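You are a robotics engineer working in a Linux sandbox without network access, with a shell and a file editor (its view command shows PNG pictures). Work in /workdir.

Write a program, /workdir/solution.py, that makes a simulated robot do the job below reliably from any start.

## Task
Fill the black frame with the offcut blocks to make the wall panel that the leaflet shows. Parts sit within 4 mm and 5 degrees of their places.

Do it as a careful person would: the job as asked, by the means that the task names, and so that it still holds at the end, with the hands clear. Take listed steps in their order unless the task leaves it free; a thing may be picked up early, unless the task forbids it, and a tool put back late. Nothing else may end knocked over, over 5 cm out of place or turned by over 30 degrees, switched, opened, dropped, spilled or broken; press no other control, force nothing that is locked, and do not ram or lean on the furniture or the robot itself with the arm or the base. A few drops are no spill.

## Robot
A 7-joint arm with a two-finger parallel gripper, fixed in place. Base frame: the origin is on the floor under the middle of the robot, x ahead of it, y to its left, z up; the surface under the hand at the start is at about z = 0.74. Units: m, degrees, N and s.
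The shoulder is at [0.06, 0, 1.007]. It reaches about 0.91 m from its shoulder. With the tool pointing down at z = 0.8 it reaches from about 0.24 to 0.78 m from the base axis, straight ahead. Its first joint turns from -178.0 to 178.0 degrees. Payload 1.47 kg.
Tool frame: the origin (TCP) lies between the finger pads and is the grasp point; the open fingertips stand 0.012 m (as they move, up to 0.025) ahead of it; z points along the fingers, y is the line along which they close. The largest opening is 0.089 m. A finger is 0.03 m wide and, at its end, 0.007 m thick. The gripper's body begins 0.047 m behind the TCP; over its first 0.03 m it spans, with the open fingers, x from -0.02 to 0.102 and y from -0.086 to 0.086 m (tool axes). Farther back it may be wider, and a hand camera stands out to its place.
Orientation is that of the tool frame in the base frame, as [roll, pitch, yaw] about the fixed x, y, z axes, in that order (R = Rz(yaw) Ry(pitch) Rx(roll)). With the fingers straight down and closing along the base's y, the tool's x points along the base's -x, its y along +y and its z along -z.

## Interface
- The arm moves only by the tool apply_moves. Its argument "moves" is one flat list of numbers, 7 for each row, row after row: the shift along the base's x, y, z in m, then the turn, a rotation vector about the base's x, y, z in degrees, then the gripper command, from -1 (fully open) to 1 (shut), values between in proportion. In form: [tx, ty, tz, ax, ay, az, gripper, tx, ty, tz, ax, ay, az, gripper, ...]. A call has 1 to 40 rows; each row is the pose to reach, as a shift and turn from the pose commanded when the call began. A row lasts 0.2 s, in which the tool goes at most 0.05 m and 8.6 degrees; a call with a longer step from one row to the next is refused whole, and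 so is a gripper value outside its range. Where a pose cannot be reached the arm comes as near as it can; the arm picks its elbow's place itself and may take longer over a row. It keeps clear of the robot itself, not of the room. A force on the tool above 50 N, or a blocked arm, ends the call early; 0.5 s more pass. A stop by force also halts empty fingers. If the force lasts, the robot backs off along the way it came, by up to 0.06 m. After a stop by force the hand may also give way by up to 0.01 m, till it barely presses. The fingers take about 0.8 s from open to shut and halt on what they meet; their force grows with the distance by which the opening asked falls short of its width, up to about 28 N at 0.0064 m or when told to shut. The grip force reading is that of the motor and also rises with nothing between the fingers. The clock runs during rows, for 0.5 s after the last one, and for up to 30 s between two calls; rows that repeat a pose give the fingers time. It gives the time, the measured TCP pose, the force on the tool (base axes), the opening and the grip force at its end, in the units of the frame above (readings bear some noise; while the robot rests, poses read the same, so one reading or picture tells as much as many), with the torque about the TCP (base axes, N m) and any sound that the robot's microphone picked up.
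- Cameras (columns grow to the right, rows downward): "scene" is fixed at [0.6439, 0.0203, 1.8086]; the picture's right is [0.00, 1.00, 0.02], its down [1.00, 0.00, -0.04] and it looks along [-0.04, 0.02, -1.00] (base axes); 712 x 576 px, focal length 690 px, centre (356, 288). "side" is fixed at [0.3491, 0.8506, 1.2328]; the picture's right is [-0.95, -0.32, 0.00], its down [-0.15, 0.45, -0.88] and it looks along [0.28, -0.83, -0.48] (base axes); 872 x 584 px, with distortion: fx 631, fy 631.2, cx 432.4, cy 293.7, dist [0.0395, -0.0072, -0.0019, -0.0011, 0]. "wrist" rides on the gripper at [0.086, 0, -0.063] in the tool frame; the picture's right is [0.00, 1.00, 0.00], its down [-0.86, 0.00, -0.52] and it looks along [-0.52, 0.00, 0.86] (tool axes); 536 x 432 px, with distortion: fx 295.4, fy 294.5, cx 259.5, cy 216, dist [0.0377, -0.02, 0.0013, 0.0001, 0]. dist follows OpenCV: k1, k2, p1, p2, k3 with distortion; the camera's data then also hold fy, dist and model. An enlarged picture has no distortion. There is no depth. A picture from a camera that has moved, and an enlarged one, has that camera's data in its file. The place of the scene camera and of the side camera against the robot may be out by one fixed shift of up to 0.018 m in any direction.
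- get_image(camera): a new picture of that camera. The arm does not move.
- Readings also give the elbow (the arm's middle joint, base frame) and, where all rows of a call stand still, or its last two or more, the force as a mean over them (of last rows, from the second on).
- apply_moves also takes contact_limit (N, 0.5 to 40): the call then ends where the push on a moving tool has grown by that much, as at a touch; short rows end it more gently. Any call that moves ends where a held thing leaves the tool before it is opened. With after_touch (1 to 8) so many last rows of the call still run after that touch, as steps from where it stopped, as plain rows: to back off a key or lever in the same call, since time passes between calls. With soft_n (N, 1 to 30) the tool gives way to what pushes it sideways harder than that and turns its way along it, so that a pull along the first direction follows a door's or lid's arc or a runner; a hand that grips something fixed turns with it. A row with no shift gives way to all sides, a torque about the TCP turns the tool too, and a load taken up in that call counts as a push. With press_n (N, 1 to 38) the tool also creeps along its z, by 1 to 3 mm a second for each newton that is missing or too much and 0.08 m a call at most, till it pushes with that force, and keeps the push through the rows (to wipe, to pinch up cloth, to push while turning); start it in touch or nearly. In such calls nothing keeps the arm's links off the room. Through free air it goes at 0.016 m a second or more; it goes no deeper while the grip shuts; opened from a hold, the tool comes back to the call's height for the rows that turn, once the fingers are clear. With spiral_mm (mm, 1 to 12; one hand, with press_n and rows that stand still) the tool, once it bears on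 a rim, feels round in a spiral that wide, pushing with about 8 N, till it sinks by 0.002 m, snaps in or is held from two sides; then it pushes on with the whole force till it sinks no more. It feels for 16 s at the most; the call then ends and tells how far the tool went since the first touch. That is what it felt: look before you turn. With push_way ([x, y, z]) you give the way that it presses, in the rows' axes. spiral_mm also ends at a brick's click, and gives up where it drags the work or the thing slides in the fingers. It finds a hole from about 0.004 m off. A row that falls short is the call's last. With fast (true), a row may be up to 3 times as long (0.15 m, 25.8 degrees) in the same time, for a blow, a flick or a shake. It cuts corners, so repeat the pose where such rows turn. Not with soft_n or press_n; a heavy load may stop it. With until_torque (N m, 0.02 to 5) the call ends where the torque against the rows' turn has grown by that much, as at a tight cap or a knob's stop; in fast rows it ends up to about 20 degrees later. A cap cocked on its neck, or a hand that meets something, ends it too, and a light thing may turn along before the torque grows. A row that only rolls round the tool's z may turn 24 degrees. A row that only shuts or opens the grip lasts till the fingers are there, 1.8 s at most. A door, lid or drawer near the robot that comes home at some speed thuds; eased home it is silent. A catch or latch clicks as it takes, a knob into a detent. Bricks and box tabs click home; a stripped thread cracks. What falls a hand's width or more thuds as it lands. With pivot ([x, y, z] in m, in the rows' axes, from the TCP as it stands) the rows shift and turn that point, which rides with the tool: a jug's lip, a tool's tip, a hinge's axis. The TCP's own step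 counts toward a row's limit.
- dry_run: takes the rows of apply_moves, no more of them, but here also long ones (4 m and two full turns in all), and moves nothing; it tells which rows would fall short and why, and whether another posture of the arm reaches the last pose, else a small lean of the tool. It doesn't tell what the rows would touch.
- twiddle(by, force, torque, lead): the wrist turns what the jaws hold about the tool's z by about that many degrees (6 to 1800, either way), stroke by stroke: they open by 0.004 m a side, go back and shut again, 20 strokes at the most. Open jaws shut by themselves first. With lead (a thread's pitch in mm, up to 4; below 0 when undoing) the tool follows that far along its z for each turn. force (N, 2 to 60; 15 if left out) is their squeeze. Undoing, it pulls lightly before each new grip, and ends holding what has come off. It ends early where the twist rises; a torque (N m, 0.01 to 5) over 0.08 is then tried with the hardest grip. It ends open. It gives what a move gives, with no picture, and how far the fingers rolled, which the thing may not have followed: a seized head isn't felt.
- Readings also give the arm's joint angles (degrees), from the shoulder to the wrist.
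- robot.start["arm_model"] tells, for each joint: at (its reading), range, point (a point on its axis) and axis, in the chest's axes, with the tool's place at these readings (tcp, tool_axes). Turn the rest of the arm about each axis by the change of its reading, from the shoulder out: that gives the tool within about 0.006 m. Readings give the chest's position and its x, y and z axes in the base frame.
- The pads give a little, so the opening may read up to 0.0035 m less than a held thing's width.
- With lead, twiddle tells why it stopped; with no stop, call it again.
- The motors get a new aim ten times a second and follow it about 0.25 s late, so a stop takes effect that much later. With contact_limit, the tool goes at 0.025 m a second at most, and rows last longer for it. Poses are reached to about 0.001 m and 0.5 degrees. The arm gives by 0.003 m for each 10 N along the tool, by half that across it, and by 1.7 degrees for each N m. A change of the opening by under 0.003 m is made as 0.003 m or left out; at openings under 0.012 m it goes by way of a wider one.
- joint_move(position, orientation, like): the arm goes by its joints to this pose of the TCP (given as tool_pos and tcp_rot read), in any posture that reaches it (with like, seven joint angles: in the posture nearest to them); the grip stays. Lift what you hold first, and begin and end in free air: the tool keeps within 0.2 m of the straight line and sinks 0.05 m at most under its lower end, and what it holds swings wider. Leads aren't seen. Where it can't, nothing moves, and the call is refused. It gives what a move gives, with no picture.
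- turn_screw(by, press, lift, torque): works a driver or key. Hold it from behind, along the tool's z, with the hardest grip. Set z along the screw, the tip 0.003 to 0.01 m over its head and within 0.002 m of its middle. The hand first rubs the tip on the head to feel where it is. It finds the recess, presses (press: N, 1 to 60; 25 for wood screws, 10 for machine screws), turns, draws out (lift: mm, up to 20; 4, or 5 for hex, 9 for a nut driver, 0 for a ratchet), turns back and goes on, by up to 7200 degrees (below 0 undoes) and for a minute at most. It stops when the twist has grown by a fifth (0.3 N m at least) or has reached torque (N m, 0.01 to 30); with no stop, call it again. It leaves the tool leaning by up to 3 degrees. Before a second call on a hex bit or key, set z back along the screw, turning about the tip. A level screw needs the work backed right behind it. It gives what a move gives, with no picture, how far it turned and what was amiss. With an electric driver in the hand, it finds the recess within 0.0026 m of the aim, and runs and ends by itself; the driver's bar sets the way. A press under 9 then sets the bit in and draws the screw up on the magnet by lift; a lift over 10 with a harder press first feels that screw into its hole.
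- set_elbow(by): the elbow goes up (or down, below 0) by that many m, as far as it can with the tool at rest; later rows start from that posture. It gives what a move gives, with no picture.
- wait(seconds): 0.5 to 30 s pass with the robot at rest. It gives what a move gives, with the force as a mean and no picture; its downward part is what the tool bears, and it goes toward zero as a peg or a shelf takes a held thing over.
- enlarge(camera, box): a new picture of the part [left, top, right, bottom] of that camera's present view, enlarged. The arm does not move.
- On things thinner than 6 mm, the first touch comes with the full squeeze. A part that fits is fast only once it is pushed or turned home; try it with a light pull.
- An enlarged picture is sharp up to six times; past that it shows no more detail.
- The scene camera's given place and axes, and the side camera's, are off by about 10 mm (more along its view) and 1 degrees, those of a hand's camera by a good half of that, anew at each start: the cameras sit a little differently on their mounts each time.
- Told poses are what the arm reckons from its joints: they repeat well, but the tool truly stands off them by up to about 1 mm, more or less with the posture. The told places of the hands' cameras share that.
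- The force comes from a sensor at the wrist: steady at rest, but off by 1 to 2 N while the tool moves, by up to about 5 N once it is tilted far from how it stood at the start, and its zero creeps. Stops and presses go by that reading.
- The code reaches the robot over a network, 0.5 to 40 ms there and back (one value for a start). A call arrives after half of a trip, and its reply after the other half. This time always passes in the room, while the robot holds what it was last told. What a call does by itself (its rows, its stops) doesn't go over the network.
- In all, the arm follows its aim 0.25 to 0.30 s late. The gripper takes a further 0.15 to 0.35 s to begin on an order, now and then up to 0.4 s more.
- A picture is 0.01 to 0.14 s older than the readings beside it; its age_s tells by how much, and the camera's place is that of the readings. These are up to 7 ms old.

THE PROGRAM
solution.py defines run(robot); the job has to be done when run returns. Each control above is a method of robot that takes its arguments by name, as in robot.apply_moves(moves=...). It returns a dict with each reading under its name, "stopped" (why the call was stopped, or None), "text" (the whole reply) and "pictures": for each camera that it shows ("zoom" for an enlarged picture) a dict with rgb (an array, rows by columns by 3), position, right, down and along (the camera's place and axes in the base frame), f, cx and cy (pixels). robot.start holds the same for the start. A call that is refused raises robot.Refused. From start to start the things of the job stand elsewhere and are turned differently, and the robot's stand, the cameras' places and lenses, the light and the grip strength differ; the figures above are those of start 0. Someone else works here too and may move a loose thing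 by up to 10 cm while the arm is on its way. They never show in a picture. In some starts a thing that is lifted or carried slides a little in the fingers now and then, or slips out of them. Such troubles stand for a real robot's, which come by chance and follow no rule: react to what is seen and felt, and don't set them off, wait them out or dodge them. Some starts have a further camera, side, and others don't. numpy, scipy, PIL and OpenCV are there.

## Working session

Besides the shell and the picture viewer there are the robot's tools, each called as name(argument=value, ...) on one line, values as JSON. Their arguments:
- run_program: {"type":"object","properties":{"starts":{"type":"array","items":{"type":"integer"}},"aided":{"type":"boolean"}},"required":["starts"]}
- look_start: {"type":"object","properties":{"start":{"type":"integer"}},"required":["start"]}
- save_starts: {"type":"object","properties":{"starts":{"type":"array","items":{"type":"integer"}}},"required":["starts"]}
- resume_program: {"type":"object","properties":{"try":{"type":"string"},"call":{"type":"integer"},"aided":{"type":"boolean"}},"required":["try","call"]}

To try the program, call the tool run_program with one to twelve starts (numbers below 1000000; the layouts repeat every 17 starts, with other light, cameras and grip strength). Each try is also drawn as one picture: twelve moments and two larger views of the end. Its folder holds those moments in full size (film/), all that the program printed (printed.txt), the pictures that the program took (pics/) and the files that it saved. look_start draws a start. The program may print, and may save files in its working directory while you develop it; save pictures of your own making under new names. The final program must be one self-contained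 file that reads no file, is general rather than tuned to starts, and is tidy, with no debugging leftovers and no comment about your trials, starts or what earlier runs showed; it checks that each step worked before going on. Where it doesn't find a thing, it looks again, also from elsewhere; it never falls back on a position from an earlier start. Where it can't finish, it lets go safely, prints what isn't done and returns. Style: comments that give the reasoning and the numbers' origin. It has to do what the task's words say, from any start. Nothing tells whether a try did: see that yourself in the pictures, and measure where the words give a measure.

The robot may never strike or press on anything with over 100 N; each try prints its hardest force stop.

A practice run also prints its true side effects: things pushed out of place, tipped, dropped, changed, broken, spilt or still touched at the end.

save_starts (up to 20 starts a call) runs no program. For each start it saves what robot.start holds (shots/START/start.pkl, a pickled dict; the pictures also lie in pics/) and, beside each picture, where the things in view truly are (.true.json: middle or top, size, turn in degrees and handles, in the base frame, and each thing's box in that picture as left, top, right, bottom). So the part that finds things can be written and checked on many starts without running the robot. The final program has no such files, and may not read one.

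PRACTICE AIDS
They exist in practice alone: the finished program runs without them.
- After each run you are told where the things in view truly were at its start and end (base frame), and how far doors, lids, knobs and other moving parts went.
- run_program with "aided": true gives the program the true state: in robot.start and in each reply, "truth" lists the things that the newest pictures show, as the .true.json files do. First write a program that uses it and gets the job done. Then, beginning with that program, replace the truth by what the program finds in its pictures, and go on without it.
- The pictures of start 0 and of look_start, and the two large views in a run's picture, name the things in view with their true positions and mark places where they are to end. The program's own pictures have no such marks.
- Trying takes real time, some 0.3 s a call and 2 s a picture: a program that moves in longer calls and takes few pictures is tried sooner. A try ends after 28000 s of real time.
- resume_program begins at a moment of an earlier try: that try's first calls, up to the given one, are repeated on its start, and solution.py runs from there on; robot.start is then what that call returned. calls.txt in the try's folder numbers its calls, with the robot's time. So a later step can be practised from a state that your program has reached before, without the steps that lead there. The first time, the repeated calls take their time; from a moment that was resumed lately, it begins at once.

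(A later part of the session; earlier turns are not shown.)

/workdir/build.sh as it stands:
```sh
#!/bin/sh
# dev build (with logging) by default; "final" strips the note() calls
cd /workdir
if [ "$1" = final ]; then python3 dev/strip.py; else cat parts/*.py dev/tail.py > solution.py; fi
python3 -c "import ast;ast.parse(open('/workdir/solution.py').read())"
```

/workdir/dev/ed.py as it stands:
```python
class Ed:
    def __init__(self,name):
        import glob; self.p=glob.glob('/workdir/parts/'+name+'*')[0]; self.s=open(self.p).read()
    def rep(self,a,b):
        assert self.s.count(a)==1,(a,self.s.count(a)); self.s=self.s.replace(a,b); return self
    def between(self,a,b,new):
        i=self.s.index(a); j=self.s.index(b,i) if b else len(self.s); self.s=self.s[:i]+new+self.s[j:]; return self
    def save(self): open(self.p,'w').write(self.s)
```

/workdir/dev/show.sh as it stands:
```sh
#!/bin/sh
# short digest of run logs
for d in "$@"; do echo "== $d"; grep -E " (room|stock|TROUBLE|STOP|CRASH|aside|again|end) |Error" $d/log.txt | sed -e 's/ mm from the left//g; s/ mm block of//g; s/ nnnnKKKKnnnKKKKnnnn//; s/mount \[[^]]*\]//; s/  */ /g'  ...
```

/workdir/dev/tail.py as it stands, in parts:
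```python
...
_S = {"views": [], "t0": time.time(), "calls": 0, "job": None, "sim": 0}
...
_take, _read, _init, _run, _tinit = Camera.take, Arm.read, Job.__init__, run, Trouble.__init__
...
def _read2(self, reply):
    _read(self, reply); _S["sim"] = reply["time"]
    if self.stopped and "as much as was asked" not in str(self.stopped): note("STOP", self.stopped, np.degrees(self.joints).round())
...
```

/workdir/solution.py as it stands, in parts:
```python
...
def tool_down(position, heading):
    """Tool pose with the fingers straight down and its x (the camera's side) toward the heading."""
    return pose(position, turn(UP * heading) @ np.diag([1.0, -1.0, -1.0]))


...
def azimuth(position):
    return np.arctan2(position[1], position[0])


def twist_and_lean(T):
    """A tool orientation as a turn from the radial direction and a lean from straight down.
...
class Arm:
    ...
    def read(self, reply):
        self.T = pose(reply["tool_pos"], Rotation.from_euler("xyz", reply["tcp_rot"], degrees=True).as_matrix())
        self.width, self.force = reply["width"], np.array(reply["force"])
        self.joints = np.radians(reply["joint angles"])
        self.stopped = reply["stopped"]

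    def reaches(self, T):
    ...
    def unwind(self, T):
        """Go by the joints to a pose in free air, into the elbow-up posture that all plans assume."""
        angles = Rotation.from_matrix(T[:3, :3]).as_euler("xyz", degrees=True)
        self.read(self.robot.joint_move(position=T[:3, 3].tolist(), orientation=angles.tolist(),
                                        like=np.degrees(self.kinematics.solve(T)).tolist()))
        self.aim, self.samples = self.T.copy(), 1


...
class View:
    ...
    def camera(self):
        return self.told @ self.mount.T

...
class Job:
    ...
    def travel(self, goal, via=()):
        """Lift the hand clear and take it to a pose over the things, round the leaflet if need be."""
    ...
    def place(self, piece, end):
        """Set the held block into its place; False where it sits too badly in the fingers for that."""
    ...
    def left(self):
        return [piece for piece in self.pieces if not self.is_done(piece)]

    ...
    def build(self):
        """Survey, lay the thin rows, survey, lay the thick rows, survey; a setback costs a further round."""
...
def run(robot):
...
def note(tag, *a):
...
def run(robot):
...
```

run_program(starts=[51,78,46,37,38,40])

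```text
start 51: the program ran to its end; ended at 840 s after 498 calls; force stops 0; side effects: none; picture: runs/020_start51/film.png
truly, at the start (base frame, m): black panel frame middle [0.673, 0.03, 0.76], turned -90.0 degrees; long thin oak block middle [0.702, 0.268, 0.76], turned -90.0 degrees; short thin walnut block middle [0.627, 0.455, 0.761], turned 135.0 degrees; medium thin grey block middle [0.568, -0.302, 0.76], turned -91.0 degrees; medium thin red block middle [0.568, -0.196, 0.761], turned -89.0 degrees; short thick red block middle [0.702, -0.184, 0.767], turned -91.0 degrees; longest thick maple block middle [0.769, -0.22, 0.768], turned -91.0 degrees; medium thick walnut block middle [0.635, -0.302, 0.767], turned -91.0 degrees; short thick cherry block middle [0.827, 0.272, 0.762], turned -18.0 degrees; longest thin grey block middle [0.501, -0.302, 0.76], turned -92.0 degrees; medium thin cherry block middle [0.635, -0.196, 0.761], turned -91.0 degrees; long thin maple block middle [0.761, 0.391, 0.76], turned 82.0 degrees; long thick walnut block middle [0.702, -0.29, 0.768], turned -88.0 degrees; short thick maple block middle [0.51, 0.166, 0.767], turned -80.0 degrees; long thick red block middle [0.568, 0.35, 0.767], turned -89.0 degrees; short thick grey block middle [0.482, -0.121, 0.768], turned 70.0 degrees
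truly, at the end (base frame, m): black panel frame middle [0.673, 0.031, 0.76], turned -90.0 degrees; long thin oak block middle [0.74, 0.128, 0.769], turned -90.0 degrees; short thin walnut block middle [0.74, 0.056, 0.77], turned 90.0 degrees; medium thin grey block middle [0.74, -0.004, 0.769], turned -90.0 degrees; medium thin red block middle [0.74, -0.076, 0.77], turned -90.0 degrees; short thick red block middle [0.7, 0.152, 0.776], turned -90.0 degrees; longest thick maple block middle [0.7, 0.068, 0.777], turned -90.0 degrees; medium thick walnut block middle [0.7, -0.028, 0.776], turned -90.0 degrees; short thick cherry block middle [0.7, -0.088, 0.777], turned -90.0 degrees; longest thin grey block middle [0.66, 0.116, 0.769], turned -90.0 degrees; medium thin cherry block middle [0.661, 0.02, 0.77], turned -90.0 degrees; long thin maple block middle [0.661, -0.064, 0.769], turned 90.0 degrees; long thick walnut block middle [0.62, 0.128, 0.777], turned -90.0 degrees; short thick maple block middle [0.62, 0.056, 0.776], turned -90.0 degrees; long thick red block middle [0.62, -0.016, 0.776], turned -90.0 degrees; short thick grey block middle [0.62, -0.088, 0.777], turned 90.0 degrees
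Setback: the arm stopped on its way (stopped in row 6: the held thing left the tool; the commanded pose is now the measured one).
Setback: the arm stopped on its way (stopped in row 5: the held thing left the tool; the commanded pose is now the measured one).

start 78: the program ran to its end; ended at 726 s after 424 calls; force stops 0; side effects: none; picture: runs/020_start78/film.png
truly, at the start (base frame, m): black panel frame middle [0.573, 0.08, 0.76], turned -90.0 degrees; long thin oak block middle [0.591, 0.318, 0.76], turned 127.0 degrees; short thin walnut block middle [0.504, 0.494, 0.761], turned 115.0 degrees; medium thin grey block middle [0.468, -0.252, 0.76], turned -91.0 degrees; medium thin red block middle [0.468, -0.146, 0.761], turned -89.0 degrees; short thick red block middle [0.749, -0.178, 0.755], turned 6.0 degrees; longest thick maple block middle [0.669, -0.17, 0.768], turned -91.0 degrees; medium thick walnut block middle [0.535, -0.252, 0.767], turned -91.0 degrees; short thick cherry block middle [0.769, 0.38, 0.756], turned 137.0 degrees; longest thin grey block middle [0.365, -0.168, 0.759], turned 75.0 degrees; medium thin cherry block middle [0.535, -0.146, 0.761], turned -91.0 degrees; long thin maple block middle [0.669, 0.4, 0.76], turned -92.0 degrees; long thick walnut block middle [0.602, -0.24, 0.768], turned -88.0 degrees; short thick maple block middle [0.468, 0.294, 0.767], turned -89.0 degrees; long thick red block middle [0.468, 0.4, 0.767], turned -88.0 degrees; short thick grey block middle [0.359, 0.106, 0.765], turned -154.0 degrees
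truly, at the end (base frame, m): black panel frame middle [0.573, 0.081, 0.76], turned -90.0 degrees; long thin oak block middle [0.64, 0.178, 0.769], turned 90.0 degrees; short thin walnut block middle [0.64, 0.106, 0.77], turned 90.0 degrees; medium thin grey block middle [0.64, 0.046, 0.769], turned -90.0 degrees; medium thin red block middle [0.64, -0.026, 0.77], turned -90.0 degrees; short thick red block middle [0.6, 0.202, 0.776], turned 90.0 degrees; longest thick maple block middle [0.6, 0.118, 0.777], turned -90.0 degrees; medium thick walnut block middle [0.6, 0.022, 0.776], turned -90.0 degrees; short thick cherry block middle [0.6, -0.038, 0.777], turned 90.0 degrees; longest thin grey block middle [0.56, 0.166, 0.769], turned 90.0 degrees; medium thin cherry block middle [0.561, 0.07, 0.77], turned -90.0 degrees; long thin maple block middle [0.56, -0.014, 0.769], turned -90.0 degrees; long thick walnut block middle [0.52, 0.178, 0.777], turned -90.0 degrees; short thick maple block middle [0.521, 0.106, 0.776], turned -90.0 degrees; long thick red block middle [0.52, 0.034, 0.776], turned -90.0 degrees; short thick grey block middle [0.52, -0.038, 0.777], turned -90.0 degrees

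start 46: the program ran to its end; ended at 669 s after 386 calls; force stops 0; side effects: none; picture: runs/020_start46/film.png
truly, at the start (base frame, m): black panel frame middle [0.523, -0.02, 0.76], turned -90.0 degrees; long thin oak block middle [0.552, 0.218, 0.76], turned -90.0 degrees; short thin walnut block middle [0.623, 0.292, 0.761], turned -11.0 degrees; medium thin grey block middle [0.418, -0.352, 0.76], turned -91.0 degrees; medium thin red block middle [0.418, -0.246, 0.761], turned -89.0 degrees; short thick red block middle [0.678, -0.279, 0.755], turned -110.0 degrees; longest thick maple block middle [0.619, -0.27, 0.768], turned -91.0 degrees; medium thick walnut block middle [0.485, -0.352, 0.767], turned -91.0 degrees; short thick cherry block middle [0.696, 0.249, 0.756], turned 121.0 degrees; longest thin grey block middle [0.351, -0.352, 0.76], turned -92.0 degrees; medium thin cherry block middle [0.489, -0.263, 0.761], turned 82.0 degrees; long thin maple block middle [0.613, 0.356, 0.76], turned -180.0 degrees; long thick walnut block middle [0.552, -0.34, 0.768], turned -88.0 degrees; short thick maple block middle [0.327, 0.073, 0.767], turned -171.0 degrees; long thick red block middle [0.438, 0.336, 0.767], turned 176.0 degrees; short thick grey block middle [0.336, -0.188, 0.768], turned 48.0 degrees
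truly, at the end (base frame, m): black panel frame middle [0.523, -0.021, 0.76], turned -90.0 degrees; long thin oak block middle [0.591, 0.074, 0.769], turned -90.0 degrees; short thin walnut block middle [0.59, 0.002, 0.77], turned -90.0 degrees; medium thin grey block middle [0.591, -0.058, 0.769], turned -90.0 degrees; medium thin red block middle [0.59, -0.13, 0.77], turned -90.0 degrees; short thick red block middle [0.55, 0.098, 0.776], turned -90.0 degrees; longest thick maple block middle [0.55, 0.014, 0.777], turned -90.0 degrees; medium thick walnut block middle [0.551, -0.082, 0.776], turned -90.0 degrees; short thick cherry block middle [0.55, -0.142, 0.777], turned -90.0 degrees; longest thin grey block middle [0.51, 0.062, 0.769], turned -90.0 degrees; medium thin cherry block middle [0.511, -0.034, 0.77], turned 90.0 degrees; long thin maple block middle [0.511, -0.118, 0.769], turned 90.0 degrees; long thick walnut block middle [0.471, 0.075, 0.777], turned -90.0 degrees; short thick maple block middle [0.47, 0.002, 0.776], turned 90.0 degrees; long thick red block middle [0.471, -0.07, 0.776], turned 90.0 degrees; short thick grey block middle [0.47, -0.142, 0.777], turned 90.0 degrees

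start 37: the program ran to its end; ended at 711 s after 424 calls; force stops 0; side effects: none; picture: runs/020_start37/film.png
truly, at the start (base frame, m): black panel frame middle [0.623, -0.02, 0.76], turned -90.0 degrees; long thin oak block middle [0.666, 0.214, 0.76], turned -91.0 degrees; short thin walnut block middle [0.651, 0.402, 0.761], turned -11.0 degrees; medium thin grey block middle [0.518, -0.352, 0.76], turned -91.0 degrees; medium thin red block middle [0.518, -0.246, 0.761], turned -89.0 degrees; short thick red block middle [0.725, -0.22, 0.767], turned 110.0 degrees; longest thick maple block middle [0.736, -0.376, 0.768], turned -58.0 degrees; medium thick walnut block middle [0.585, -0.352, 0.767], turned -91.0 degrees; short thick cherry block middle [0.809, 0.258, 0.756], turned 140.0 degrees; longest thin grey block middle [0.409, -0.337, 0.755], turned 90.0 degrees; medium thin cherry block middle [0.585, -0.246, 0.761], turned -91.0 degrees; long thin maple block middle [0.719, 0.3, 0.76], turned -92.0 degrees; long thick walnut block middle [0.652, -0.34, 0.768], turned -88.0 degrees; short thick maple block middle [0.518, 0.194, 0.767], turned -89.0 degrees; long thick red block middle [0.518, 0.336, 0.767], turned 107.0 degrees; short thick grey block middle [0.455, -0.024, 0.768], turned 155.0 degrees
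truly, at the end (base frame, m): black panel frame middle [0.623, -0.02, 0.76], turned -90.0 degrees; long thin oak block middle [0.691, 0.075, 0.769], turned -90.0 degrees; short thin walnut block middle [0.69, 0.003, 0.77], turned -90.0 degrees; medium thin grey block middle [0.691, -0.057, 0.769], turned -90.0 degrees; medium thin red block middle [0.691, -0.129, 0.77], turned -90.0 degrees; short thick red block middle [0.651, 0.099, 0.776], turned 90.0 degrees; longest thick maple block middle [0.651, 0.015, 0.777], turned -90.0 degrees; medium thick walnut block middle [0.65, -0.081, 0.776], turned -90.0 degrees; short thick cherry block middle [0.651, -0.141, 0.777], turned 90.0 degrees; longest thin grey block middle [0.61, 0.063, 0.769], turned 90.0 degrees; medium thin cherry block middle [0.611, -0.033, 0.77], turned -90.0 degrees; long thin maple block middle [0.611, -0.117, 0.769], turned -90.0 degrees; long thick walnut block middle [0.571, 0.075, 0.777], turned -90.0 degrees; short thick maple block middle [0.57, 0.003, 0.776], turned -90.0 degrees; long thick red block middle [0.571, -0.069, 0.776], turned 90.0 degrees; short thick grey block middle [0.571, -0.141, 0.777], turned 90.0 degrees

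start 38: the program ran to its end; ended at 935 s after 527 calls; force stops 0; side effects: none; picture: runs/020_start38/film.png
truly, at the start (base frame, m): black panel frame middle [0.473, -0.02, 0.76], turned -90.0 degrees; long thin oak block middle [0.502, 0.218, 0.76], turned -90.0 degrees; short thin walnut block middle [0.524, 0.391, 0.761], turned 141.0 degrees; medium thin grey block middle [0.368, -0.352, 0.76], turned -91.0 degrees; medium thin red block middle [0.505, -0.263, 0.761], turned -72.0 degrees; short thick red block middle [0.638, -0.273, 0.755], turned -140.0 degrees; longest thick maple block middle [0.569, -0.27, 0.768], turned -91.0 degrees; medium thick walnut block middle [0.425, -0.391, 0.767], turned 85.0 degrees; short thick cherry block middle [0.569, 0.194, 0.768], turned -89.0 degrees; longest thin grey block middle [0.301, -0.352, 0.76], turned -92.0 degrees; medium thin cherry block middle [0.435, -0.246, 0.761], turned -91.0 degrees; long thin maple block middle [0.569, 0.3, 0.76], turned -92.0 degrees; long thick walnut block middle [0.519, -0.381, 0.768], turned -169.0 degrees; short thick maple block middle [0.261, 0.106, 0.765], turned -43.0 degrees; long thick red block middle [0.368, 0.3, 0.767], turned -89.0 degrees; short thick grey block middle [0.287, -0.14, 0.768], turned -74.0 degrees
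truly, at the end (base frame, m): black panel frame middle [0.473, -0.02, 0.76], turned -90.0 degrees; long thin oak block middle [0.54, 0.076, 0.769], turned -90.0 degrees; short thin walnut block middle [0.54, 0.003, 0.77], turned 90.0 degrees; medium thin grey block middle [0.54, -0.057, 0.769], turned -90.0 degrees; medium thin red block middle [0.541, -0.129, 0.77], turned -90.0 degrees; short thick red block middle [0.5, 0.1, 0.776], turned -90.0 degrees; longest thick maple block middle [0.5, 0.015, 0.777], turned -90.0 degrees; medium thick walnut block middle [0.5, -0.081, 0.776], turned 90.0 degrees; short thick cherry block middle [0.501, -0.141, 0.777], turned -90.0 degrees; longest thin grey block middle [0.46, 0.063, 0.769], turned -90.0 degrees; medium thin cherry block middle [0.461, -0.033, 0.77], turned -90.0 degrees; long thin maple block middle [0.461, -0.117, 0.769], turned -90.0 degrees; long thick walnut block middle [0.42, 0.075, 0.777], turned -90.0 degrees; short thick maple block middle [0.42, 0.003, 0.776], turned -90.0 degrees; long thick red block middle [0.421, -0.07, 0.776], turned -90.0 degrees; short thick grey block middle [0.42, -0.142, 0.777], turned -90.0 degrees
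Setback: the arm stopped on its way (stopped in row 6: the held thing left the tool; the commanded pose is now the measured one).
Setback: the arm stopped on its way (stopped in row 17: the held thing left the tool; the commanded pose is now the measured one).
Setback: the thin 96 mm block of row 3, 192 mm from the left is no longer where it was.

start 40: the program ran to its end; ended at 680 s after 396 calls; force stops 0; side effects: none; picture: runs/020_start40/film.png
truly, at the start (base frame, m): black panel frame middle [0.567, -0.041, 0.76], turned -169.0 degrees; long thin oak block middle [0.652, 0.218, 0.76], turned -90.0 degrees; short thin walnut block middle [0.638, 0.395, 0.761], turned 33.0 degrees; medium thin grey block middle [0.518, -0.352, 0.76], turned -91.0 degrees; medium thin red block middle [0.518, -0.246, 0.761], turned -89.0 degrees; short thick red block middle [0.652, -0.234, 0.767], turned -91.0 degrees; longest thick maple block middle [0.719, -0.27, 0.768], turned -91.0 degrees; medium thick walnut block middle [0.585, -0.352, 0.767], turned -91.0 degrees; short thick cherry block middle [0.803, 0.294, 0.756], turned 67.0 degrees; longest thin grey block middle [0.451, -0.352, 0.76], turned -92.0 degrees; medium thin cherry block middle [0.585, -0.246, 0.761], turned -91.0 degrees; long thin maple block middle [0.719, 0.3, 0.76], turned -92.0 degrees; long thick walnut block middle [0.652, -0.34, 0.768], turned -88.0 degrees; short thick maple block middle [0.518, 0.194, 0.767], turned -89.0 degrees; long thick red block middle [0.518, 0.3, 0.767], turned -88.0 degrees; short thick grey block middle [0.451, -0.234, 0.768], turned -88.0 degrees
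truly, at the end (base frame, m): black panel frame middle [0.57, -0.041, 0.76], turned -169.0 degrees; long thin oak block middle [0.678, -0.088, 0.769], turned -169.0 degrees; short thin walnut block middle [0.607, -0.102, 0.77], turned 11.0 degrees; medium thin grey block middle [0.548, -0.114, 0.769], turned 11.0 degrees; medium thin red block middle [0.478, -0.128, 0.77], turned 11.0 degrees; short thick red block middle [0.694, -0.044, 0.776], turned 11.0 degrees; longest thick maple block middle [0.611, -0.061, 0.777], turned 11.0 degrees; medium thick walnut block middle [0.517, -0.079, 0.776], turned 11.0 degrees; short thick cherry block middle [0.458, -0.09, 0.777], turned 11.0 degrees; longest thin grey block middle [0.651, -0.012, 0.769], turned 11.0 degrees; medium thin cherry block middle [0.557, -0.031, 0.77], turned 11.0 degrees; long thin maple block middle [0.474, -0.047, 0.769], turned -169.0 degrees; long thick walnut block middle [0.655, 0.03, 0.777], turned 11.0 degrees; short thick maple block middle [0.584, 0.016, 0.776], turned -169.0 degrees; long thick red block middle [0.514, 0.002, 0.776], turned -169.0 degrees; short thick grey block middle [0.443, -0.012, 0.777], turned 11.0 degrees
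```

```bash
cd /workdir; W=170 dev/show.sh runs/020_start*; ls runs/020_start51 runs/020_start51/film runs/020_start51/pics | head -60
```

```text
== runs/020_start37
 103 69 v23 stock frame [610.14 -18.08 760. ] -89.95 [312.97 220.97 16. ] missing [] strays [] leaning [(120, 30)]
 227 206 v38 aside 1.10 [710.14 295.92 760.15]
 292 274 v48 aside 2.96 [ 455.14 -334.08 760.17]
 442 436 v77 stock frame [610.31 -18.29 760. ] -89.91 [312.97 220.97 16. ] missing [] strays [] leaning []
 461 460 v80 aside 0.36 [710.14 265.92 768. ]
 527 528 v89 aside 0.10 [ 590.14 -364.08 768. ]
 705 711 v121 stock frame [610.31 -18.46 760. ] -89.94 [312.97 220.97 16. ] missing [] strays [] leaning []
 705 711 v121 end 19
== runs/020_start38
 222 72 v23 stock frame [459.41 -20. 760. ] -89.96 [313.43 221.43 16. ] missing [] strays [] leaning [(48, 22)]
 268 139 v27 STOP stopped in row 6: the held thing left the tool; the commanded pose is now the measured one [-28. 10. -18. 128. 4. 43. 41.]
 268 139 v27 TROUBLE the arm stopped on its way (stopped in row 6: the held thing left the tool; the commanded pose is now the measured one)
 312 177 v41 stock frame [459.53 -19.77 760. ] -89.93 [313.43 221.43 16. ] missing [] strays [] leaning [(48, 22)]
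 348 224 v44 aside 0.10 [ 379.41 -321. 760.21]
 480 363 v60 STOP stopped in row 17: the held thing left the tool; the commanded pose is now the measured one [ 9. -1. -16. 142. -1. 39. 84.]
 480 363 v60 TROUBLE the arm stopped on its way (stopped in row 17: the held thing left the tool; the commanded pose is now the measured one)
 621 402 v74 stock frame [459.4 -19.79 760. ] -89.94 [313.43 221.43 16. ] missing [] strays [] leaning [(120, 2), (48, 22)]
 655 458 v77 aside 0.038 [304.41 -36. 760.51]
 660 463 v78 TROUBLE the thin 96 row 3, 192 is no longer where it was
 694 507 v92 stock frame [459.5 -19.75 760. ] -89.94 [313.43 221.43 16. ] missing [] strays [] leaning [(48, 22)]
 847 679 v121 stock frame [459.5 -19.98 760. ] -89.93 [313.43 221.43 16. ] missing [] strays [] leaning [(48, 22)]
 1014 847 v142 aside -0.80 [304.41 114. 767.46]
 1102 935 v162 stock frame [459.61 -20.01 760. ] -89.92 [313.43 221.43 16. ] missing [] strays [] leaning []
 1102 935 v162 end 19
== runs/020_start40
 96 69 v23 stock frame [566.87 -27.64 760. ] -169.01 [312.75 220.75 16. ] missing [] strays [] leaning []
 275 258 v44 aside -0.40 [714.87 279.36 760.49]
 428 416 v73 stock frame [568.4 -27.39 760. ] -169.02 [312.75 220.75 16. ] missing [] strays [] leaning []
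 523 518 v85 aside 1.93 [714.87 279.36 768. ]
 675 680 v114 stock frame [568.94 -27.34 760. ] -169.03 [312.75 220.75 16. ] missing [] strays [] leaning []
 675 680 v114 end 19
== runs/020_start46
 216 67 v23 stock frame [508.95 -20.77 760. ] -90.02 [313.37 221.37 16. ] missing [] strays [] leaning []
 492 362 v56 aside 2.07 [353.95 293.23 761. ]
 544 423 v73 stock frame [509.08 -21.43 760. ] -90.05 [313.37 221.37 16. ] missing [] strays [] leaning []
 772 668 v111 stock frame [509.2 -21.62 760. ] -90.09 [313.37 221.37 16. ] missing [] strays [] leaning []
 772 668 v111 end 19
== runs/020_start51
 161 68 v23 stock frame [658.66 31.53 760. ] -89.95 [312.97 220.97 16. ] missing [] strays [] leaning [(48, 17), (48, 2)]
 214 143 v29 aside 0.56 [698.66 315.53 761. ]
 359 287 v47 aside 0.060 [698.66 315.53 760.33]
 503 445 v76 stock frame [658.86 32.05 760. ] -89.87 [312.97 220.97 16. ] missing [] strays [] leaning [(48, 17)]
 511 458 v77 STOP stopped in row 6: the held thing left the tool; the commanded pose is now the measured one [ -15. 44. 5. 75. -4. 62. -100.]
 511 458 v77 TROUBLE the arm stopped on its way (stopped in row 6: the held thing left the tool; the commanded pose is now the measured one)
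 546 499 v91 stock frame [658.82 32.09 760. ] -89.86 [312.97 220.97 16. ] missing [] strays [] leaning [(48, 16)]
 587 548 v97 aside 0.48 [ 728.66 -194.47 768. ]
 655 618 v106 aside -0.046 [728.66 240.53 768. ]
 694 666 v110 STOP stopped in row 5: the held thing left the tool; the commanded pose is now the measured one [ -24. 53. 2. 56. -1. 70. -114.]
 694 666 v110 TROUBLE the arm stopped on its way (stopped in row 5: the held thing left the tool; the commanded pose is now the measured one)
 728 706 v124 stock frame [658.77 32.4 760. ] -89.85 [312.97 220.97 16. ] missing [] strays [] leaning []
 854 840 v150 stock frame [659. 32.63 760. ] -89.87 [312.97 220.97 16. ] missing [] strays [] leaning []
 854 840 v150 end 19
== runs/020_start78
 108 69 v23 stock frame [558.44 79.66 760. ] -89.89 [312.95 220.95 16. ] missing [] strays [] leaning [(120, 20), (48, 20)]
 236 215 v38 aside -0.25 [ 399.44 -172.34 760.31]
 300 286 v47 aside -0.13 [654.44 397.66 760.36]
 457 448 v76 stock frame [558.55 79.88 760. ] -89.91 [312.95 220.95 16. ] missing [] strays [] leaning [(48, 20)]
 548 546 v88 aside 0.95 [654.44 382.66 768. ]
 662 658 v103 aside 4.72 [399.44 112.66 767.88]
 671 666 v104 aside 1.46 [399.44 22.66 767.88]
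 723 726 v121 stock frame [558.49 80.29 760. ] -89.92 [312.95 220.95 16. ] missing [] strays [] leaning []
 723 726 v121 end 19
runs/020_start51:
calls.txt
film
film.png
log.txt
pics
printed.txt
solution.py
views.pkl

runs/020_start51/film:
00_0s.png
01_27s.png
02_69s.png
03_127s.png
04_160s.png
05_200s.png
06_280s.png
07_346s.png
08_428s.png
09_537s.png
10_735s.png
11_840s.png

runs/020_start51/pics:
000_scene.json
000_scene.png
000_side.json
000_side.png
000_wrist.json
000_wrist.png
004_zoom.json
004_zoom.png
006_zoom.json
006_zoom.png
009_zoom.json
009_zoom.png
011_zoom.json
011_zoom.png
014_zoom.json
014_zoom.png
015_zoom.json
015_zoom.png
018_zoom.json
018_zoom.png
021_zoom.json
021_zoom.png
023_zoom.json
023_zoom.png
025_zoom.json
025_zoom.png
028_zoom.json
028_zoom.png
030_zoom.json
030_zoom.png
032_zoom.json
032_zoom.png
035_zoom.json
035_zoom.png
037_zoom.json
```

View /workdir/runs/020_start51/film.png

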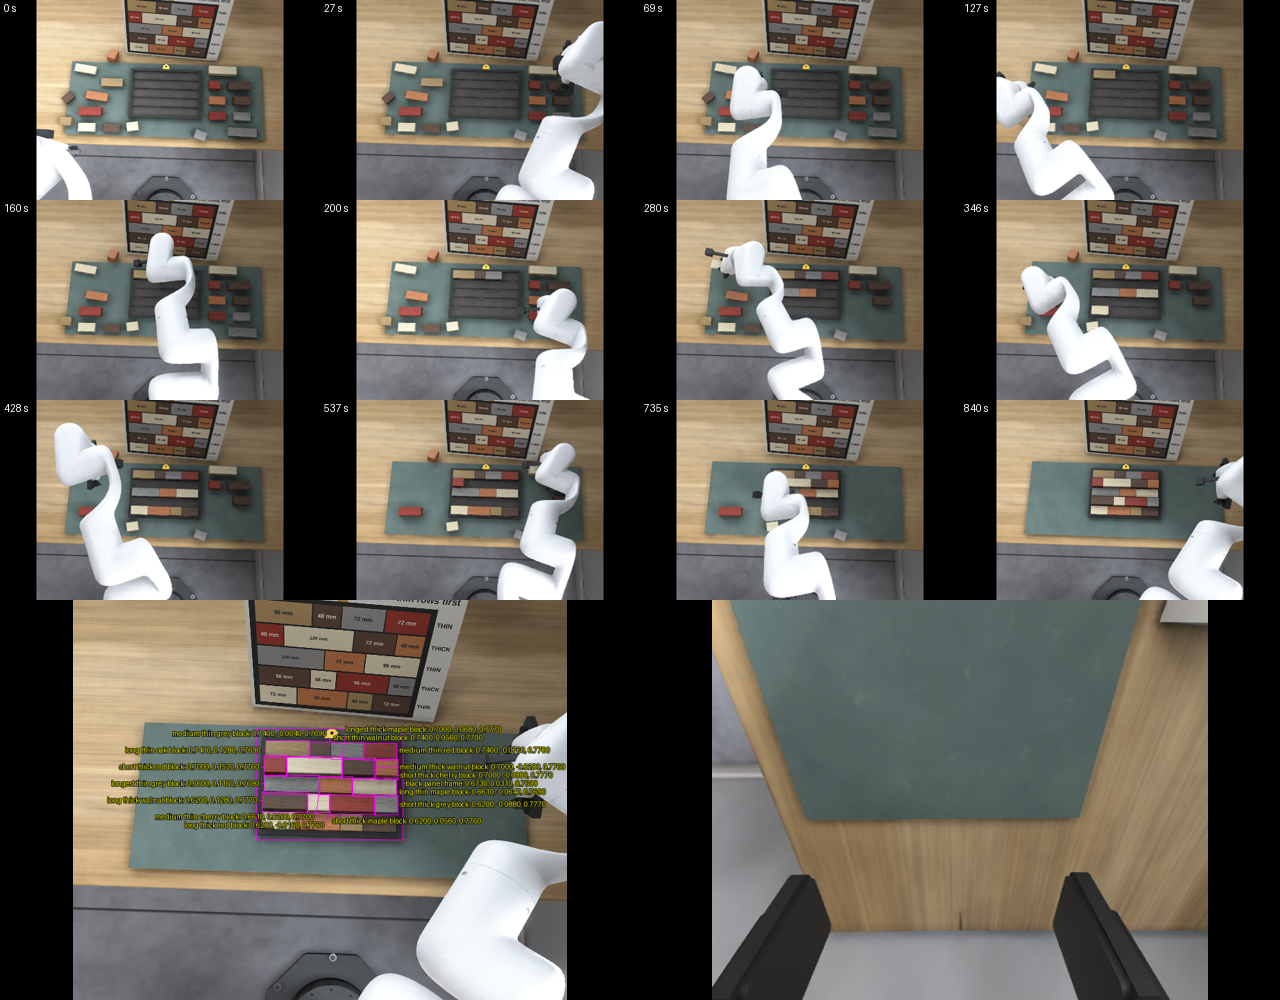

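```bash
cd /workdir; cat > dev/strip.py <<'E'
"""Final build: the parts without the dev-only note() statements."""
import ast,glob
src=''.join(open(f).read() for f in sorted(glob.glob('/workdir/parts/*.py')))
drop=set()
for n in ast.walk(ast.parse(src)):
    if isinstance(n,ast.Expr):
        v=n.value.body if isinstance(n.value,ast.IfExp) else n.value
        if isinstance(v,ast.Call) and getattr(v.func,'id','')=='note': drop|=set(range(n.lineno,n.end_lineno+1))
out=''.join(l for i,l in enumerate(src.splitlines(True),1) if i not in drop)
assert 'note(' not in out
open('/workdir/solution.py','w').write(out)
E
cat > /tmp/e.py <<'E'
import sys; sys.path.insert(0,'dev')
from ed import Ed
e=Ed('00_head')
e.s='''"""Fill the black frame with the offcut blocks, as the leaflet shows.

All measuring is done with the hand camera.  The program
  1. finds the frame, the mat and the leaflet, and reads each block's place, size and colour from the leaflet;
  2. sweeps the mat, finds how the camera truly sits, and fits a bevelled box to every block;
  3. lays the thin rows and then the thick ones, each row from one end.  A block is measured where it lies,
     in the fingers (in one picture with its channel), and again after the fingers have let go.
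     One that can only be taken awkwardly is first set down on the mat and taken afresh;
  4. sweeps the mat again, and ends when it sees every block in its place.

Whatever is not as expected (a block moved or slipped, a stop of the arm) raises Trouble: the hand is
freed, and a new sweep from other places tells how things stand now.

Lengths are in m and angles in radians; poses are 4 x 4 matrices in the base frame unless told otherwise.
"""

'''+e.s
e.save()
e=Ed('60_job')
e.rep('''            self.travel(tool_down(place, azimuth(place) + twist_and_lean(self.arm.aim)[0]))
            self.arm.unwind(self.arm.aim)
''','''            twist = np.clip(twist_and_lean(self.arm.aim)[0], -2.6, 2.6)   # 150 degrees, within the last joint's range
            T = tool_down(place, azimuth(place) + twist)
            self.travel(T)
            self.arm.unwind(T)
''')
e.rep('''            except Trouble as trouble:
                print(f"Setback: {trouble}.")
''','''            except (Trouble, self.arm.robot.Refused) as trouble:
                print(f"Setback: {trouble}.")
''')
e.between('def run(robot):',None,'''def run(robot):
    job = Job(robot)
    job.build()
    if not job.pieces:
        print("Not done: the frame or the leaflet was not found, so no block has been laid.")
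    for piece in job.left():
        print(f"Not done: {piece}.")
''')
e.save()
E
python3 /tmp/e.py; ./build.sh final; wc solution.py; awk 'length>130{print FILENAME": "FNR": "length}' solution.py; python3 -m pyflakes solution.py 2>&1 | head; python3 - <<'E'
import ast,re
s=open('/workdir/solution.py').read(); t=ast.parse(s)
names=[n.name for n in ast.walk(t) if isinstance(n,(ast.FunctionDef,ast.ClassDef))]
names+=[x.id for n in ast.walk(t) if isinstance(n,ast.Assign) for tt in n.targets for x in ast.walk(tt) if isinstance(x,ast.Name) and x.id.isupper()]
print([n for n in set(names) if len(re.findall(r'\b'+n+r'\b',s))<2])
attrs={x.attr for x in ast.walk(t) if isinstance(x,ast.Attribute) and isinstance(x.ctx,ast.Store)}
loads={x.attr for x in ast.walk(t) if isinstance(x,ast.Attribute) and isinstance(x.ctx,ast.Load)}
print(attrs-loads)
for f in ast.walk(t):
    if isinstance(f,ast.FunctionDef):
        st={x.id for x in ast.walk(f) if isinstance(x,ast.Name) and isinstance(x.ctx,ast.Store)}|{a.arg for a in f.args.args}
        ld={x.id for x in ast.walk(f) if isinstance(x,ast.Name) and isinstance(x.ctx,ast.Load)}
        if st-ld-{'_','self'}: print(f.name,st-ld-{'_','self'})
E
./build.sh
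```

```text
 1760 11504 90921 solution.py
solution.py: 754: 133
solution.py: 1065: 135
solution.py: 1684: 138
python3.13: No module named pyflakes
['run', '__str__']
{'force'}
```

```bash
cd /workdir; cat > /tmp/e.py <<'E'
import sys; sys.path.insert(0,'dev')
from ed import Ed
e=Ed('20_arm')
e.rep('''        self.width, self.force = reply["width"], np.array(reply["force"])
        self.joints = np.radians(reply["joint angles"])
        self.stopped = reply["stopped"]
''','''        self.width, self.joints, self.stopped = reply["width"], np.radians(reply["joint angles"]), reply["stopped"]
''').save()
s=open('dev/tail.py').read().replace('_read(self, reply); _S["sim"]','_read(self, reply); self.force = np.array(reply["force"]); _S["sim"]'); open('dev/tail.py','w').write(s)
E
python3 /tmp/e.py; ./build.sh final; sed -n '753p;1064p;1683p;754p;1065p;1684p' solution.py | cut -c1-150; awk 'length>125{print FNR": "$0}' solution.py; ./build.sh
```

```text
                    tried.append(xy)
                else:

    def next_piece(self):
752:         return f"the {kind} {self.length * 1000:.0f} mm block of row {self.row + 1}, {self.first * UNIT * 1000:.0f} mm from the left"
933:     points, ahead = (np.einsum("nij,pj->npi", poses[:, :3, :3], p) + poses[:, None, :3, 3] for p in (faces, faces + ways / 1000))
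1000:         turned = np.array([pose(rotation=lean @ turn(UP * yaw)) for lean in leans for yaw in np.arange(0, np.pi, 0.01 / size[0])])
1058:                 if not wanted or len(showing(views, core)) < 2 or not is_clear([core], others + [self.board, self.floor], -0.003):
1063:                     guesses = [guess for size in sorted(set(wanted)) for guess in self.free_guesses(views, xy, np.array(size), others)]
1142:                       for along in [0, *alongs, *np.negative(alongs)] for play in (PLAY, 0.004) for pitch, roll, depth in leans]
1335:         return lying(to_world(frame, (x, y, 0))[:2], yaw_of(frame), top_of(self.scene.floor), piece.length, thickness, Seated)
1682:         return max((piece for piece in self.left() if piece.block and covers(piece)), key=lambda piece: top_of(piece.block), default=None)
```

run_program(starts=[1,3,8,11], aided=true)

```text
start 1: the program ran to its end; ended at 1239 s after 714 calls; force stops 0; side effects: none; picture: runs/021_start1/film.png
truly, at the start (base frame, m): black panel frame middle [0.573, -0.02, 0.76], turned -90.0 degrees; long thin oak block middle [0.602, 0.218, 0.76], turned -90.0 degrees; short thin walnut block middle [0.523, 0.395, 0.761], turned -150.0 degrees; medium thin grey block middle [0.468, -0.352, 0.76], turned -91.0 degrees; medium thin red block middle [0.468, -0.246, 0.761], turned -89.0 degrees; short thick red block middle [0.649, -0.232, 0.767], turned -97.0 degrees; longest thick maple block middle [0.677, -0.358, 0.768], turned -88.0 degrees; medium thick walnut block middle [0.535, -0.352, 0.767], turned -91.0 degrees; short thick cherry block middle [0.728, 0.257, 0.756], turned -112.0 degrees; longest thin grey block middle [0.385, -0.302, 0.76], turned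 112.0 degrees; medium thin cherry block middle [0.535, -0.246, 0.761], turned -91.0 degrees; long thin maple block middle [0.669, 0.3, 0.76], turned -92.0 degrees; long thick walnut block middle [0.602, -0.34, 0.768], turned -88.0 degrees; short thick maple block middle [0.468, 0.194, 0.767], turned -89.0 degrees; long thick red block middle [0.468, 0.3, 0.767], turned -88.0 degrees; short thick grey block middle [0.393, -0.197, 0.768], turned -176.0 degrees
truly, at the end (base frame, m): black panel frame middle [0.574, -0.024, 0.76], turned -90.0 degrees; long thin oak block middle [0.641, 0.071, 0.769], turned -90.0 degrees; short thin walnut block middle [0.641, -0.001, 0.77], turned 90.0 degrees; medium thin grey block middle [0.641, -0.061, 0.769], turned -90.0 degrees; medium thin red block middle [0.642, -0.133, 0.77], turned -90.0 degrees; short thick red block middle [0.601, 0.095, 0.776], turned -90.0 degrees; longest thick maple block middle [0.601, 0.011, 0.777], turned -90.0 degrees; medium thick walnut block middle [0.602, -0.085, 0.776], turned -90.0 degrees; short thick cherry block middle [0.601, -0.145, 0.777], turned 90.0 degrees; longest thin grey block middle [0.561, 0.059, 0.769], turned 90.0 degrees; medium thin cherry block middle [0.561, -0.037, 0.77], turned -90.0 degrees; long thin maple block middle [0.561, -0.121, 0.769], turned -90.0 degrees; long thick walnut block middle [0.521, 0.071, 0.777], turned -90.0 degrees; short thick maple block middle [0.521, -0.001, 0.776], turned -90.0 degrees; long thick red block middle [0.521, -0.073, 0.776], turned -90.0 degrees; short thick grey block middle [0.521, -0.145, 0.777], turned -90.0 degrees
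Setback: the arm stopped on its way (TEST DROP).
Setback: the arm stopped on its way (TEST DROP).
Setback: the arm stopped on its way (stopped in row 13: the held thing left the tool; the commanded pose is now the measured one).
Setback: the arm stopped on its way (TEST DROP).
Setback: the arm stopped on its way (TEST DROP).
Setback: the arm stopped on its way (TEST DROP).
Setback: the arm stopped on its way (TEST DROP).
Setback: the arm stopped on its way (TEST DROP).

start 3: the program ran to its end; ended at 555 s after 263 calls; force stops 0; side effects: none; picture: runs/021_start3/film.png
truly, at the start (base frame, m): black panel frame middle [0.623, -0.02, 0.76], turned -90.0 degrees; long thin oak block middle [0.666, 0.214, 0.76], turned -91.0 degrees; short thin walnut block middle [0.651, 0.402, 0.761], turned -11.0 degrees; medium thin grey block middle [0.518, -0.352, 0.76], turned -91.0 degrees; medium thin red block middle [0.518, -0.246, 0.761], turned -89.0 degrees; short thick red block middle [0.725, -0.22, 0.767], turned 110.0 degrees; longest thick maple block middle [0.736, -0.376, 0.768], turned -58.0 degrees; medium thick walnut block middle [0.585, -0.352, 0.767], turned -91.0 degrees; short thick cherry block middle [0.809, 0.258, 0.756], turned 140.0 degrees; longest thin grey block middle [0.409, -0.337, 0.755], turned 90.0 degrees; medium thin cherry block middle [0.585, -0.246, 0.761], turned -91.0 degrees; long thin maple block middle [0.719, 0.3, 0.76], turned -92.0 degrees; long thick walnut block middle [0.652, -0.34, 0.768], turned -88.0 degrees; short thick maple block middle [0.518, 0.194, 0.767], turned -89.0 degrees; long thick red block middle [0.518, 0.336, 0.767], turned 107.0 degrees; short thick grey block middle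 [0.455, -0.024, 0.768], turned 155.0 degrees
truly, at the end (base frame, m): black panel frame middle [0.623, -0.02, 0.76], turned -90.0 degrees; long thin oak block middle [0.666, 0.214, 0.76], turned -91.0 degrees; short thin walnut block middle [0.651, 0.402, 0.761], turned -11.0 degrees; medium thin grey block middle [0.518, -0.352, 0.76], turned -91.0 degrees; medium thin red block middle [0.465, -0.276, 0.761], turned -89.0 degrees; short thick red block middle [0.725, -0.22, 0.767], turned 110.0 degrees; longest thick maple block middle [0.736, -0.376, 0.768], turned -58.0 degrees; medium thick walnut block middle [0.585, -0.352, 0.767], turned -91.0 degrees; short thick cherry block middle [0.809, 0.258, 0.756], turned 140.0 degrees; longest thin grey block middle [0.409, -0.337, 0.755], turned 90.0 degrees; medium thin cherry block middle [0.585, -0.246, 0.761], turned -91.0 degrees; long thin maple block middle [0.719, 0.3, 0.76], turned -92.0 degrees; long thick walnut block middle [0.652, -0.34, 0.768], turned -88.0 degrees; short thick maple block middle [0.518, 0.194, 0.767], turned -89.0 degrees; long thick red block middle [0.518, 0.336, 0.767], turned 107.0 degrees; short thick grey block middle [0.455, -0.024, 0.768], turned 155.0 degrees
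Setback: the thin 72 mm block of row 1, 216 mm from the left is no longer where it was.
Setback: the thick 48 mm block of row 2, 0 mm from the left is no longer where it was.
Setback: the thin 72 mm block of row 1, 216 mm from the left is no longer where it was.
Setback: the fingers did not close on the thin 72 mm block of row 1, 216 mm from the left.
Setback: the thin 120 mm block of row 3, 0 mm from the left is no longer where it was.
Setback: the thin 72 mm block of row 1, 216 mm from the left is no longer where it was.
Setback: the thin 72 mm block of row 1, 216 mm from the left is no longer where it was.
Not done: the thin 96 mm block of row 1, 0 mm from the left.
Not done: the thin 48 mm block of row 1, 96 mm from the left.
Not done: the thin 72 mm block of row 1, 144 mm from the left.
Not done: the thin 72 mm block of row 1, 216 mm from the left.
Not done: the thick 48 mm block of row 2, 0 mm from the left.
Not done: the thick 120 mm block of row 2, 48 mm from the left.
Not done: the thick 72 mm block of row 2, 168 mm from the left.
Not done: the thick 48 mm block of row 2, 240 mm from the left.
Not done: the thin 120 mm block of row 3, 0 mm from the left.
Not done: the thin 72 mm block of row 3, 120 mm from the left.
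Not done: the thin 96 mm block of row 3, 192 mm from the left.
Not done: the thick 96 mm block of row 4, 0 mm from the left.
Not done: the thick 48 mm block of row 4, 96 mm from the left.
Not done: the thick 96 mm block of row 4, 144 mm from the left.
Not done: the thick 48 mm block of row 4, 240 mm from the left.
Not done: the thin 72 mm block of row 5, 0 mm from the left.
Not done: the thin 96 mm block of row 5, 72 mm from the left.
Not done: the thin 48 mm block of row 5, 168 mm from the left.
Not done: the thin 72 mm block of row 5, 216 mm from the left.

start 8: the program ran to its end; ended at 1202 s after 697 calls; force stops 0; side effects: none; picture: runs/021_start8/film.png
truly, at the start (base frame, m): black panel frame middle [0.623, 0.03, 0.76], turned -90.0 degrees; long thin oak block middle [0.652, 0.268, 0.76], turned -90.0 degrees; short thin walnut block middle [0.597, 0.441, 0.761], turned -122.0 degrees; medium thin grey block middle [0.518, -0.302, 0.76], turned -91.0 degrees; medium thin red block middle [0.518, -0.196, 0.761], turned -89.0 degrees; short thick red block middle [0.652, -0.184, 0.767], turned -91.0 degrees; longest thick maple block middle [0.722, -0.317, 0.768], turned 72.0 degrees; medium thick walnut block middle [0.585, -0.302, 0.767], turned -91.0 degrees; short thick cherry block middle [0.737, 0.234, 0.768], turned 50.0 degrees; longest thin grey block middle [0.456, -0.326, 0.76], turned -89.0 degrees; medium thin cherry block middle [0.585, -0.196, 0.761], turned -91.0 degrees; long thin maple block middle [0.719, 0.35, 0.76], turned -92.0 degrees; long thick walnut block middle [0.652, -0.29, 0.768], turned -88.0 degrees; short thick maple block middle [0.518, 0.244, 0.767], turned -89.0 degrees; long thick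 red block middle [0.525, 0.438, 0.767], turned -87.0 degrees; short thick grey block middle [0.456, -0.054, 0.768], turned -101.0 degrees
truly, at the end (base frame, m): black panel frame middle [0.623, 0.031, 0.76], turned -90.0 degrees; long thin oak block middle [0.69, 0.128, 0.769], turned -90.0 degrees; short thin walnut block middle [0.691, 0.056, 0.77], turned -90.0 degrees; medium thin grey block middle [0.69, -0.004, 0.769], turned -90.0 degrees; medium thin red block middle [0.69, -0.077, 0.77], turned -90.0 degrees; short thick red block middle [0.651, 0.152, 0.776], turned -90.0 degrees; longest thick maple block middle [0.651, 0.068, 0.777], turned 90.0 degrees; medium thick walnut block middle [0.651, -0.028, 0.776], turned -90.0 degrees; short thick cherry block middle [0.651, -0.088, 0.777], turned -90.0 degrees; longest thin grey block middle [0.611, 0.116, 0.769], turned -90.0 degrees; medium thin cherry block middle [0.611, 0.02, 0.77], turned -90.0 degrees; long thin maple block middle [0.611, -0.064, 0.769], turned -90.0 degrees; long thick walnut block middle [0.571, 0.128, 0.777], turned -90.0 degrees; short thick maple block middle [0.57, 0.056, 0.776], turned -90.0 degrees; long thick red block middle [0.571, -0.016, 0.776], turned -90.0 degrees; short thick grey block middle [0.571, -0.088, 0.777], turned -90.0 degrees
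Setback: the arm stopped on its way (TEST DROP).
Setback: the arm stopped on its way (TEST DROP).
Setback: the arm stopped on its way (TEST DROP).
Setback: the arm stopped on its way (TEST DROP).
Setback: the arm stopped on its way (TEST DROP).
Setback: the arm stopped on its way (TEST DROP).
Setback: the arm stopped on its way (TEST DROP).

start 11: the program ran to its end; ended at 1576 s after 942 calls; force stops 0; side effects: none; picture: runs/021_start11/film.png
truly, at the start (base frame, m): black panel frame middle [0.448, -0.007, 0.76], turned 171.0 degrees; long thin oak block middle [0.502, 0.218, 0.76], turned -90.0 degrees; short thin walnut block middle [0.435, 0.324, 0.761], turned -92.0 degrees; medium thin grey block middle [0.368, -0.352, 0.76], turned -91.0 degrees; medium thin red block middle [0.368, -0.246, 0.761], turned -89.0 degrees; short thick red block middle [0.553, -0.217, 0.767], turned 121.0 degrees; longest thick maple block middle [0.586, -0.367, 0.768], turned -68.0 degrees; medium thick walnut block middle [0.435, -0.352, 0.767], turned -91.0 degrees; short thick cherry block middle [0.667, 0.286, 0.756], turned -127.0 degrees; longest thin grey block middle [0.301, -0.352, 0.76], turned -92.0 degrees; medium thin cherry block middle [0.435, -0.246, 0.761], turned -91.0 degrees; long thin maple block middle [0.569, 0.3, 0.76], turned -92.0 degrees; long thick walnut block middle [0.502, -0.34, 0.768], turned -88.0 degrees; short thick maple block middle [0.368, 0.194, 0.767], turned -89.0 degrees; long thick red block middle [0.368, 0.3, 0.767], turned -88.0 degrees; short thick grey block middle [0.296, -0.208, 0.768], turned 95.0 degrees
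truly, at the end (base frame, m): black panel frame middle [0.449, -0.007, 0.76], turned 171.0 degrees; long thin oak block middle [0.535, -0.088, 0.769], turned 171.0 degrees; short thin walnut block middle [0.464, -0.077, 0.77], turned 171.0 degrees; medium thin grey block middle [0.405, -0.068, 0.769], turned -9.0 degrees; medium thin red block middle [0.333, -0.057, 0.77], turned -9.0 degrees; short thick red block middle [0.565, -0.052, 0.776], turned 171.0 degrees; longest thick maple block middle [0.482, -0.04, 0.777], turned -9.0 degrees; medium thick walnut block middle [0.387, -0.025, 0.776], turned -9.0 degrees; short thick cherry block middle [0.328, -0.016, 0.777], turned 171.0 degrees; longest thin grey block middle [0.536, -0.007, 0.769], turned -9.0 degrees; medium thin cherry block middle [0.441, 0.007, 0.77], turned -9.0 degrees; long thin maple block middle [0.358, 0.02, 0.769], turned 171.0 degrees; long thick walnut block middle [0.554, 0.031, 0.777], turned -9.0 degrees; short thick maple block middle [0.482, 0.042, 0.776], turned 171.0 degrees; long thick red block middle [0.411, 0.053, 0.776], turned 171.0 degrees; short thick grey block middle [0.339, 0.064, 0.777], turned 171.0 degrees
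Setback: the fingers met something on the way down to the thin 96 mm block of row 1, 0 mm from the left.
Setback: the arm stopped on its way (TEST DROP).
Setback: the arm stopped on its way (TEST DROP).
Setback: the arm stopped on its way (TEST DROP).
Setback: the frame is no longer where it was.
Setback: the frame is no longer where it was.
Setback: the frame is no longer where it was.
Setback: the frame is no longer where it was.
Setback: the arm stopped on its way (TEST DROP).
Setback: the arm stopped on its way (TEST DROP).
Setback: the arm stopped on its way (TEST DROP).
Setback: the arm stopped on its way (TEST DROP).
Setback: the arm stopped on its way (stopped in row 9: the held thing left the tool; the commanded pose is now the measured one).
```

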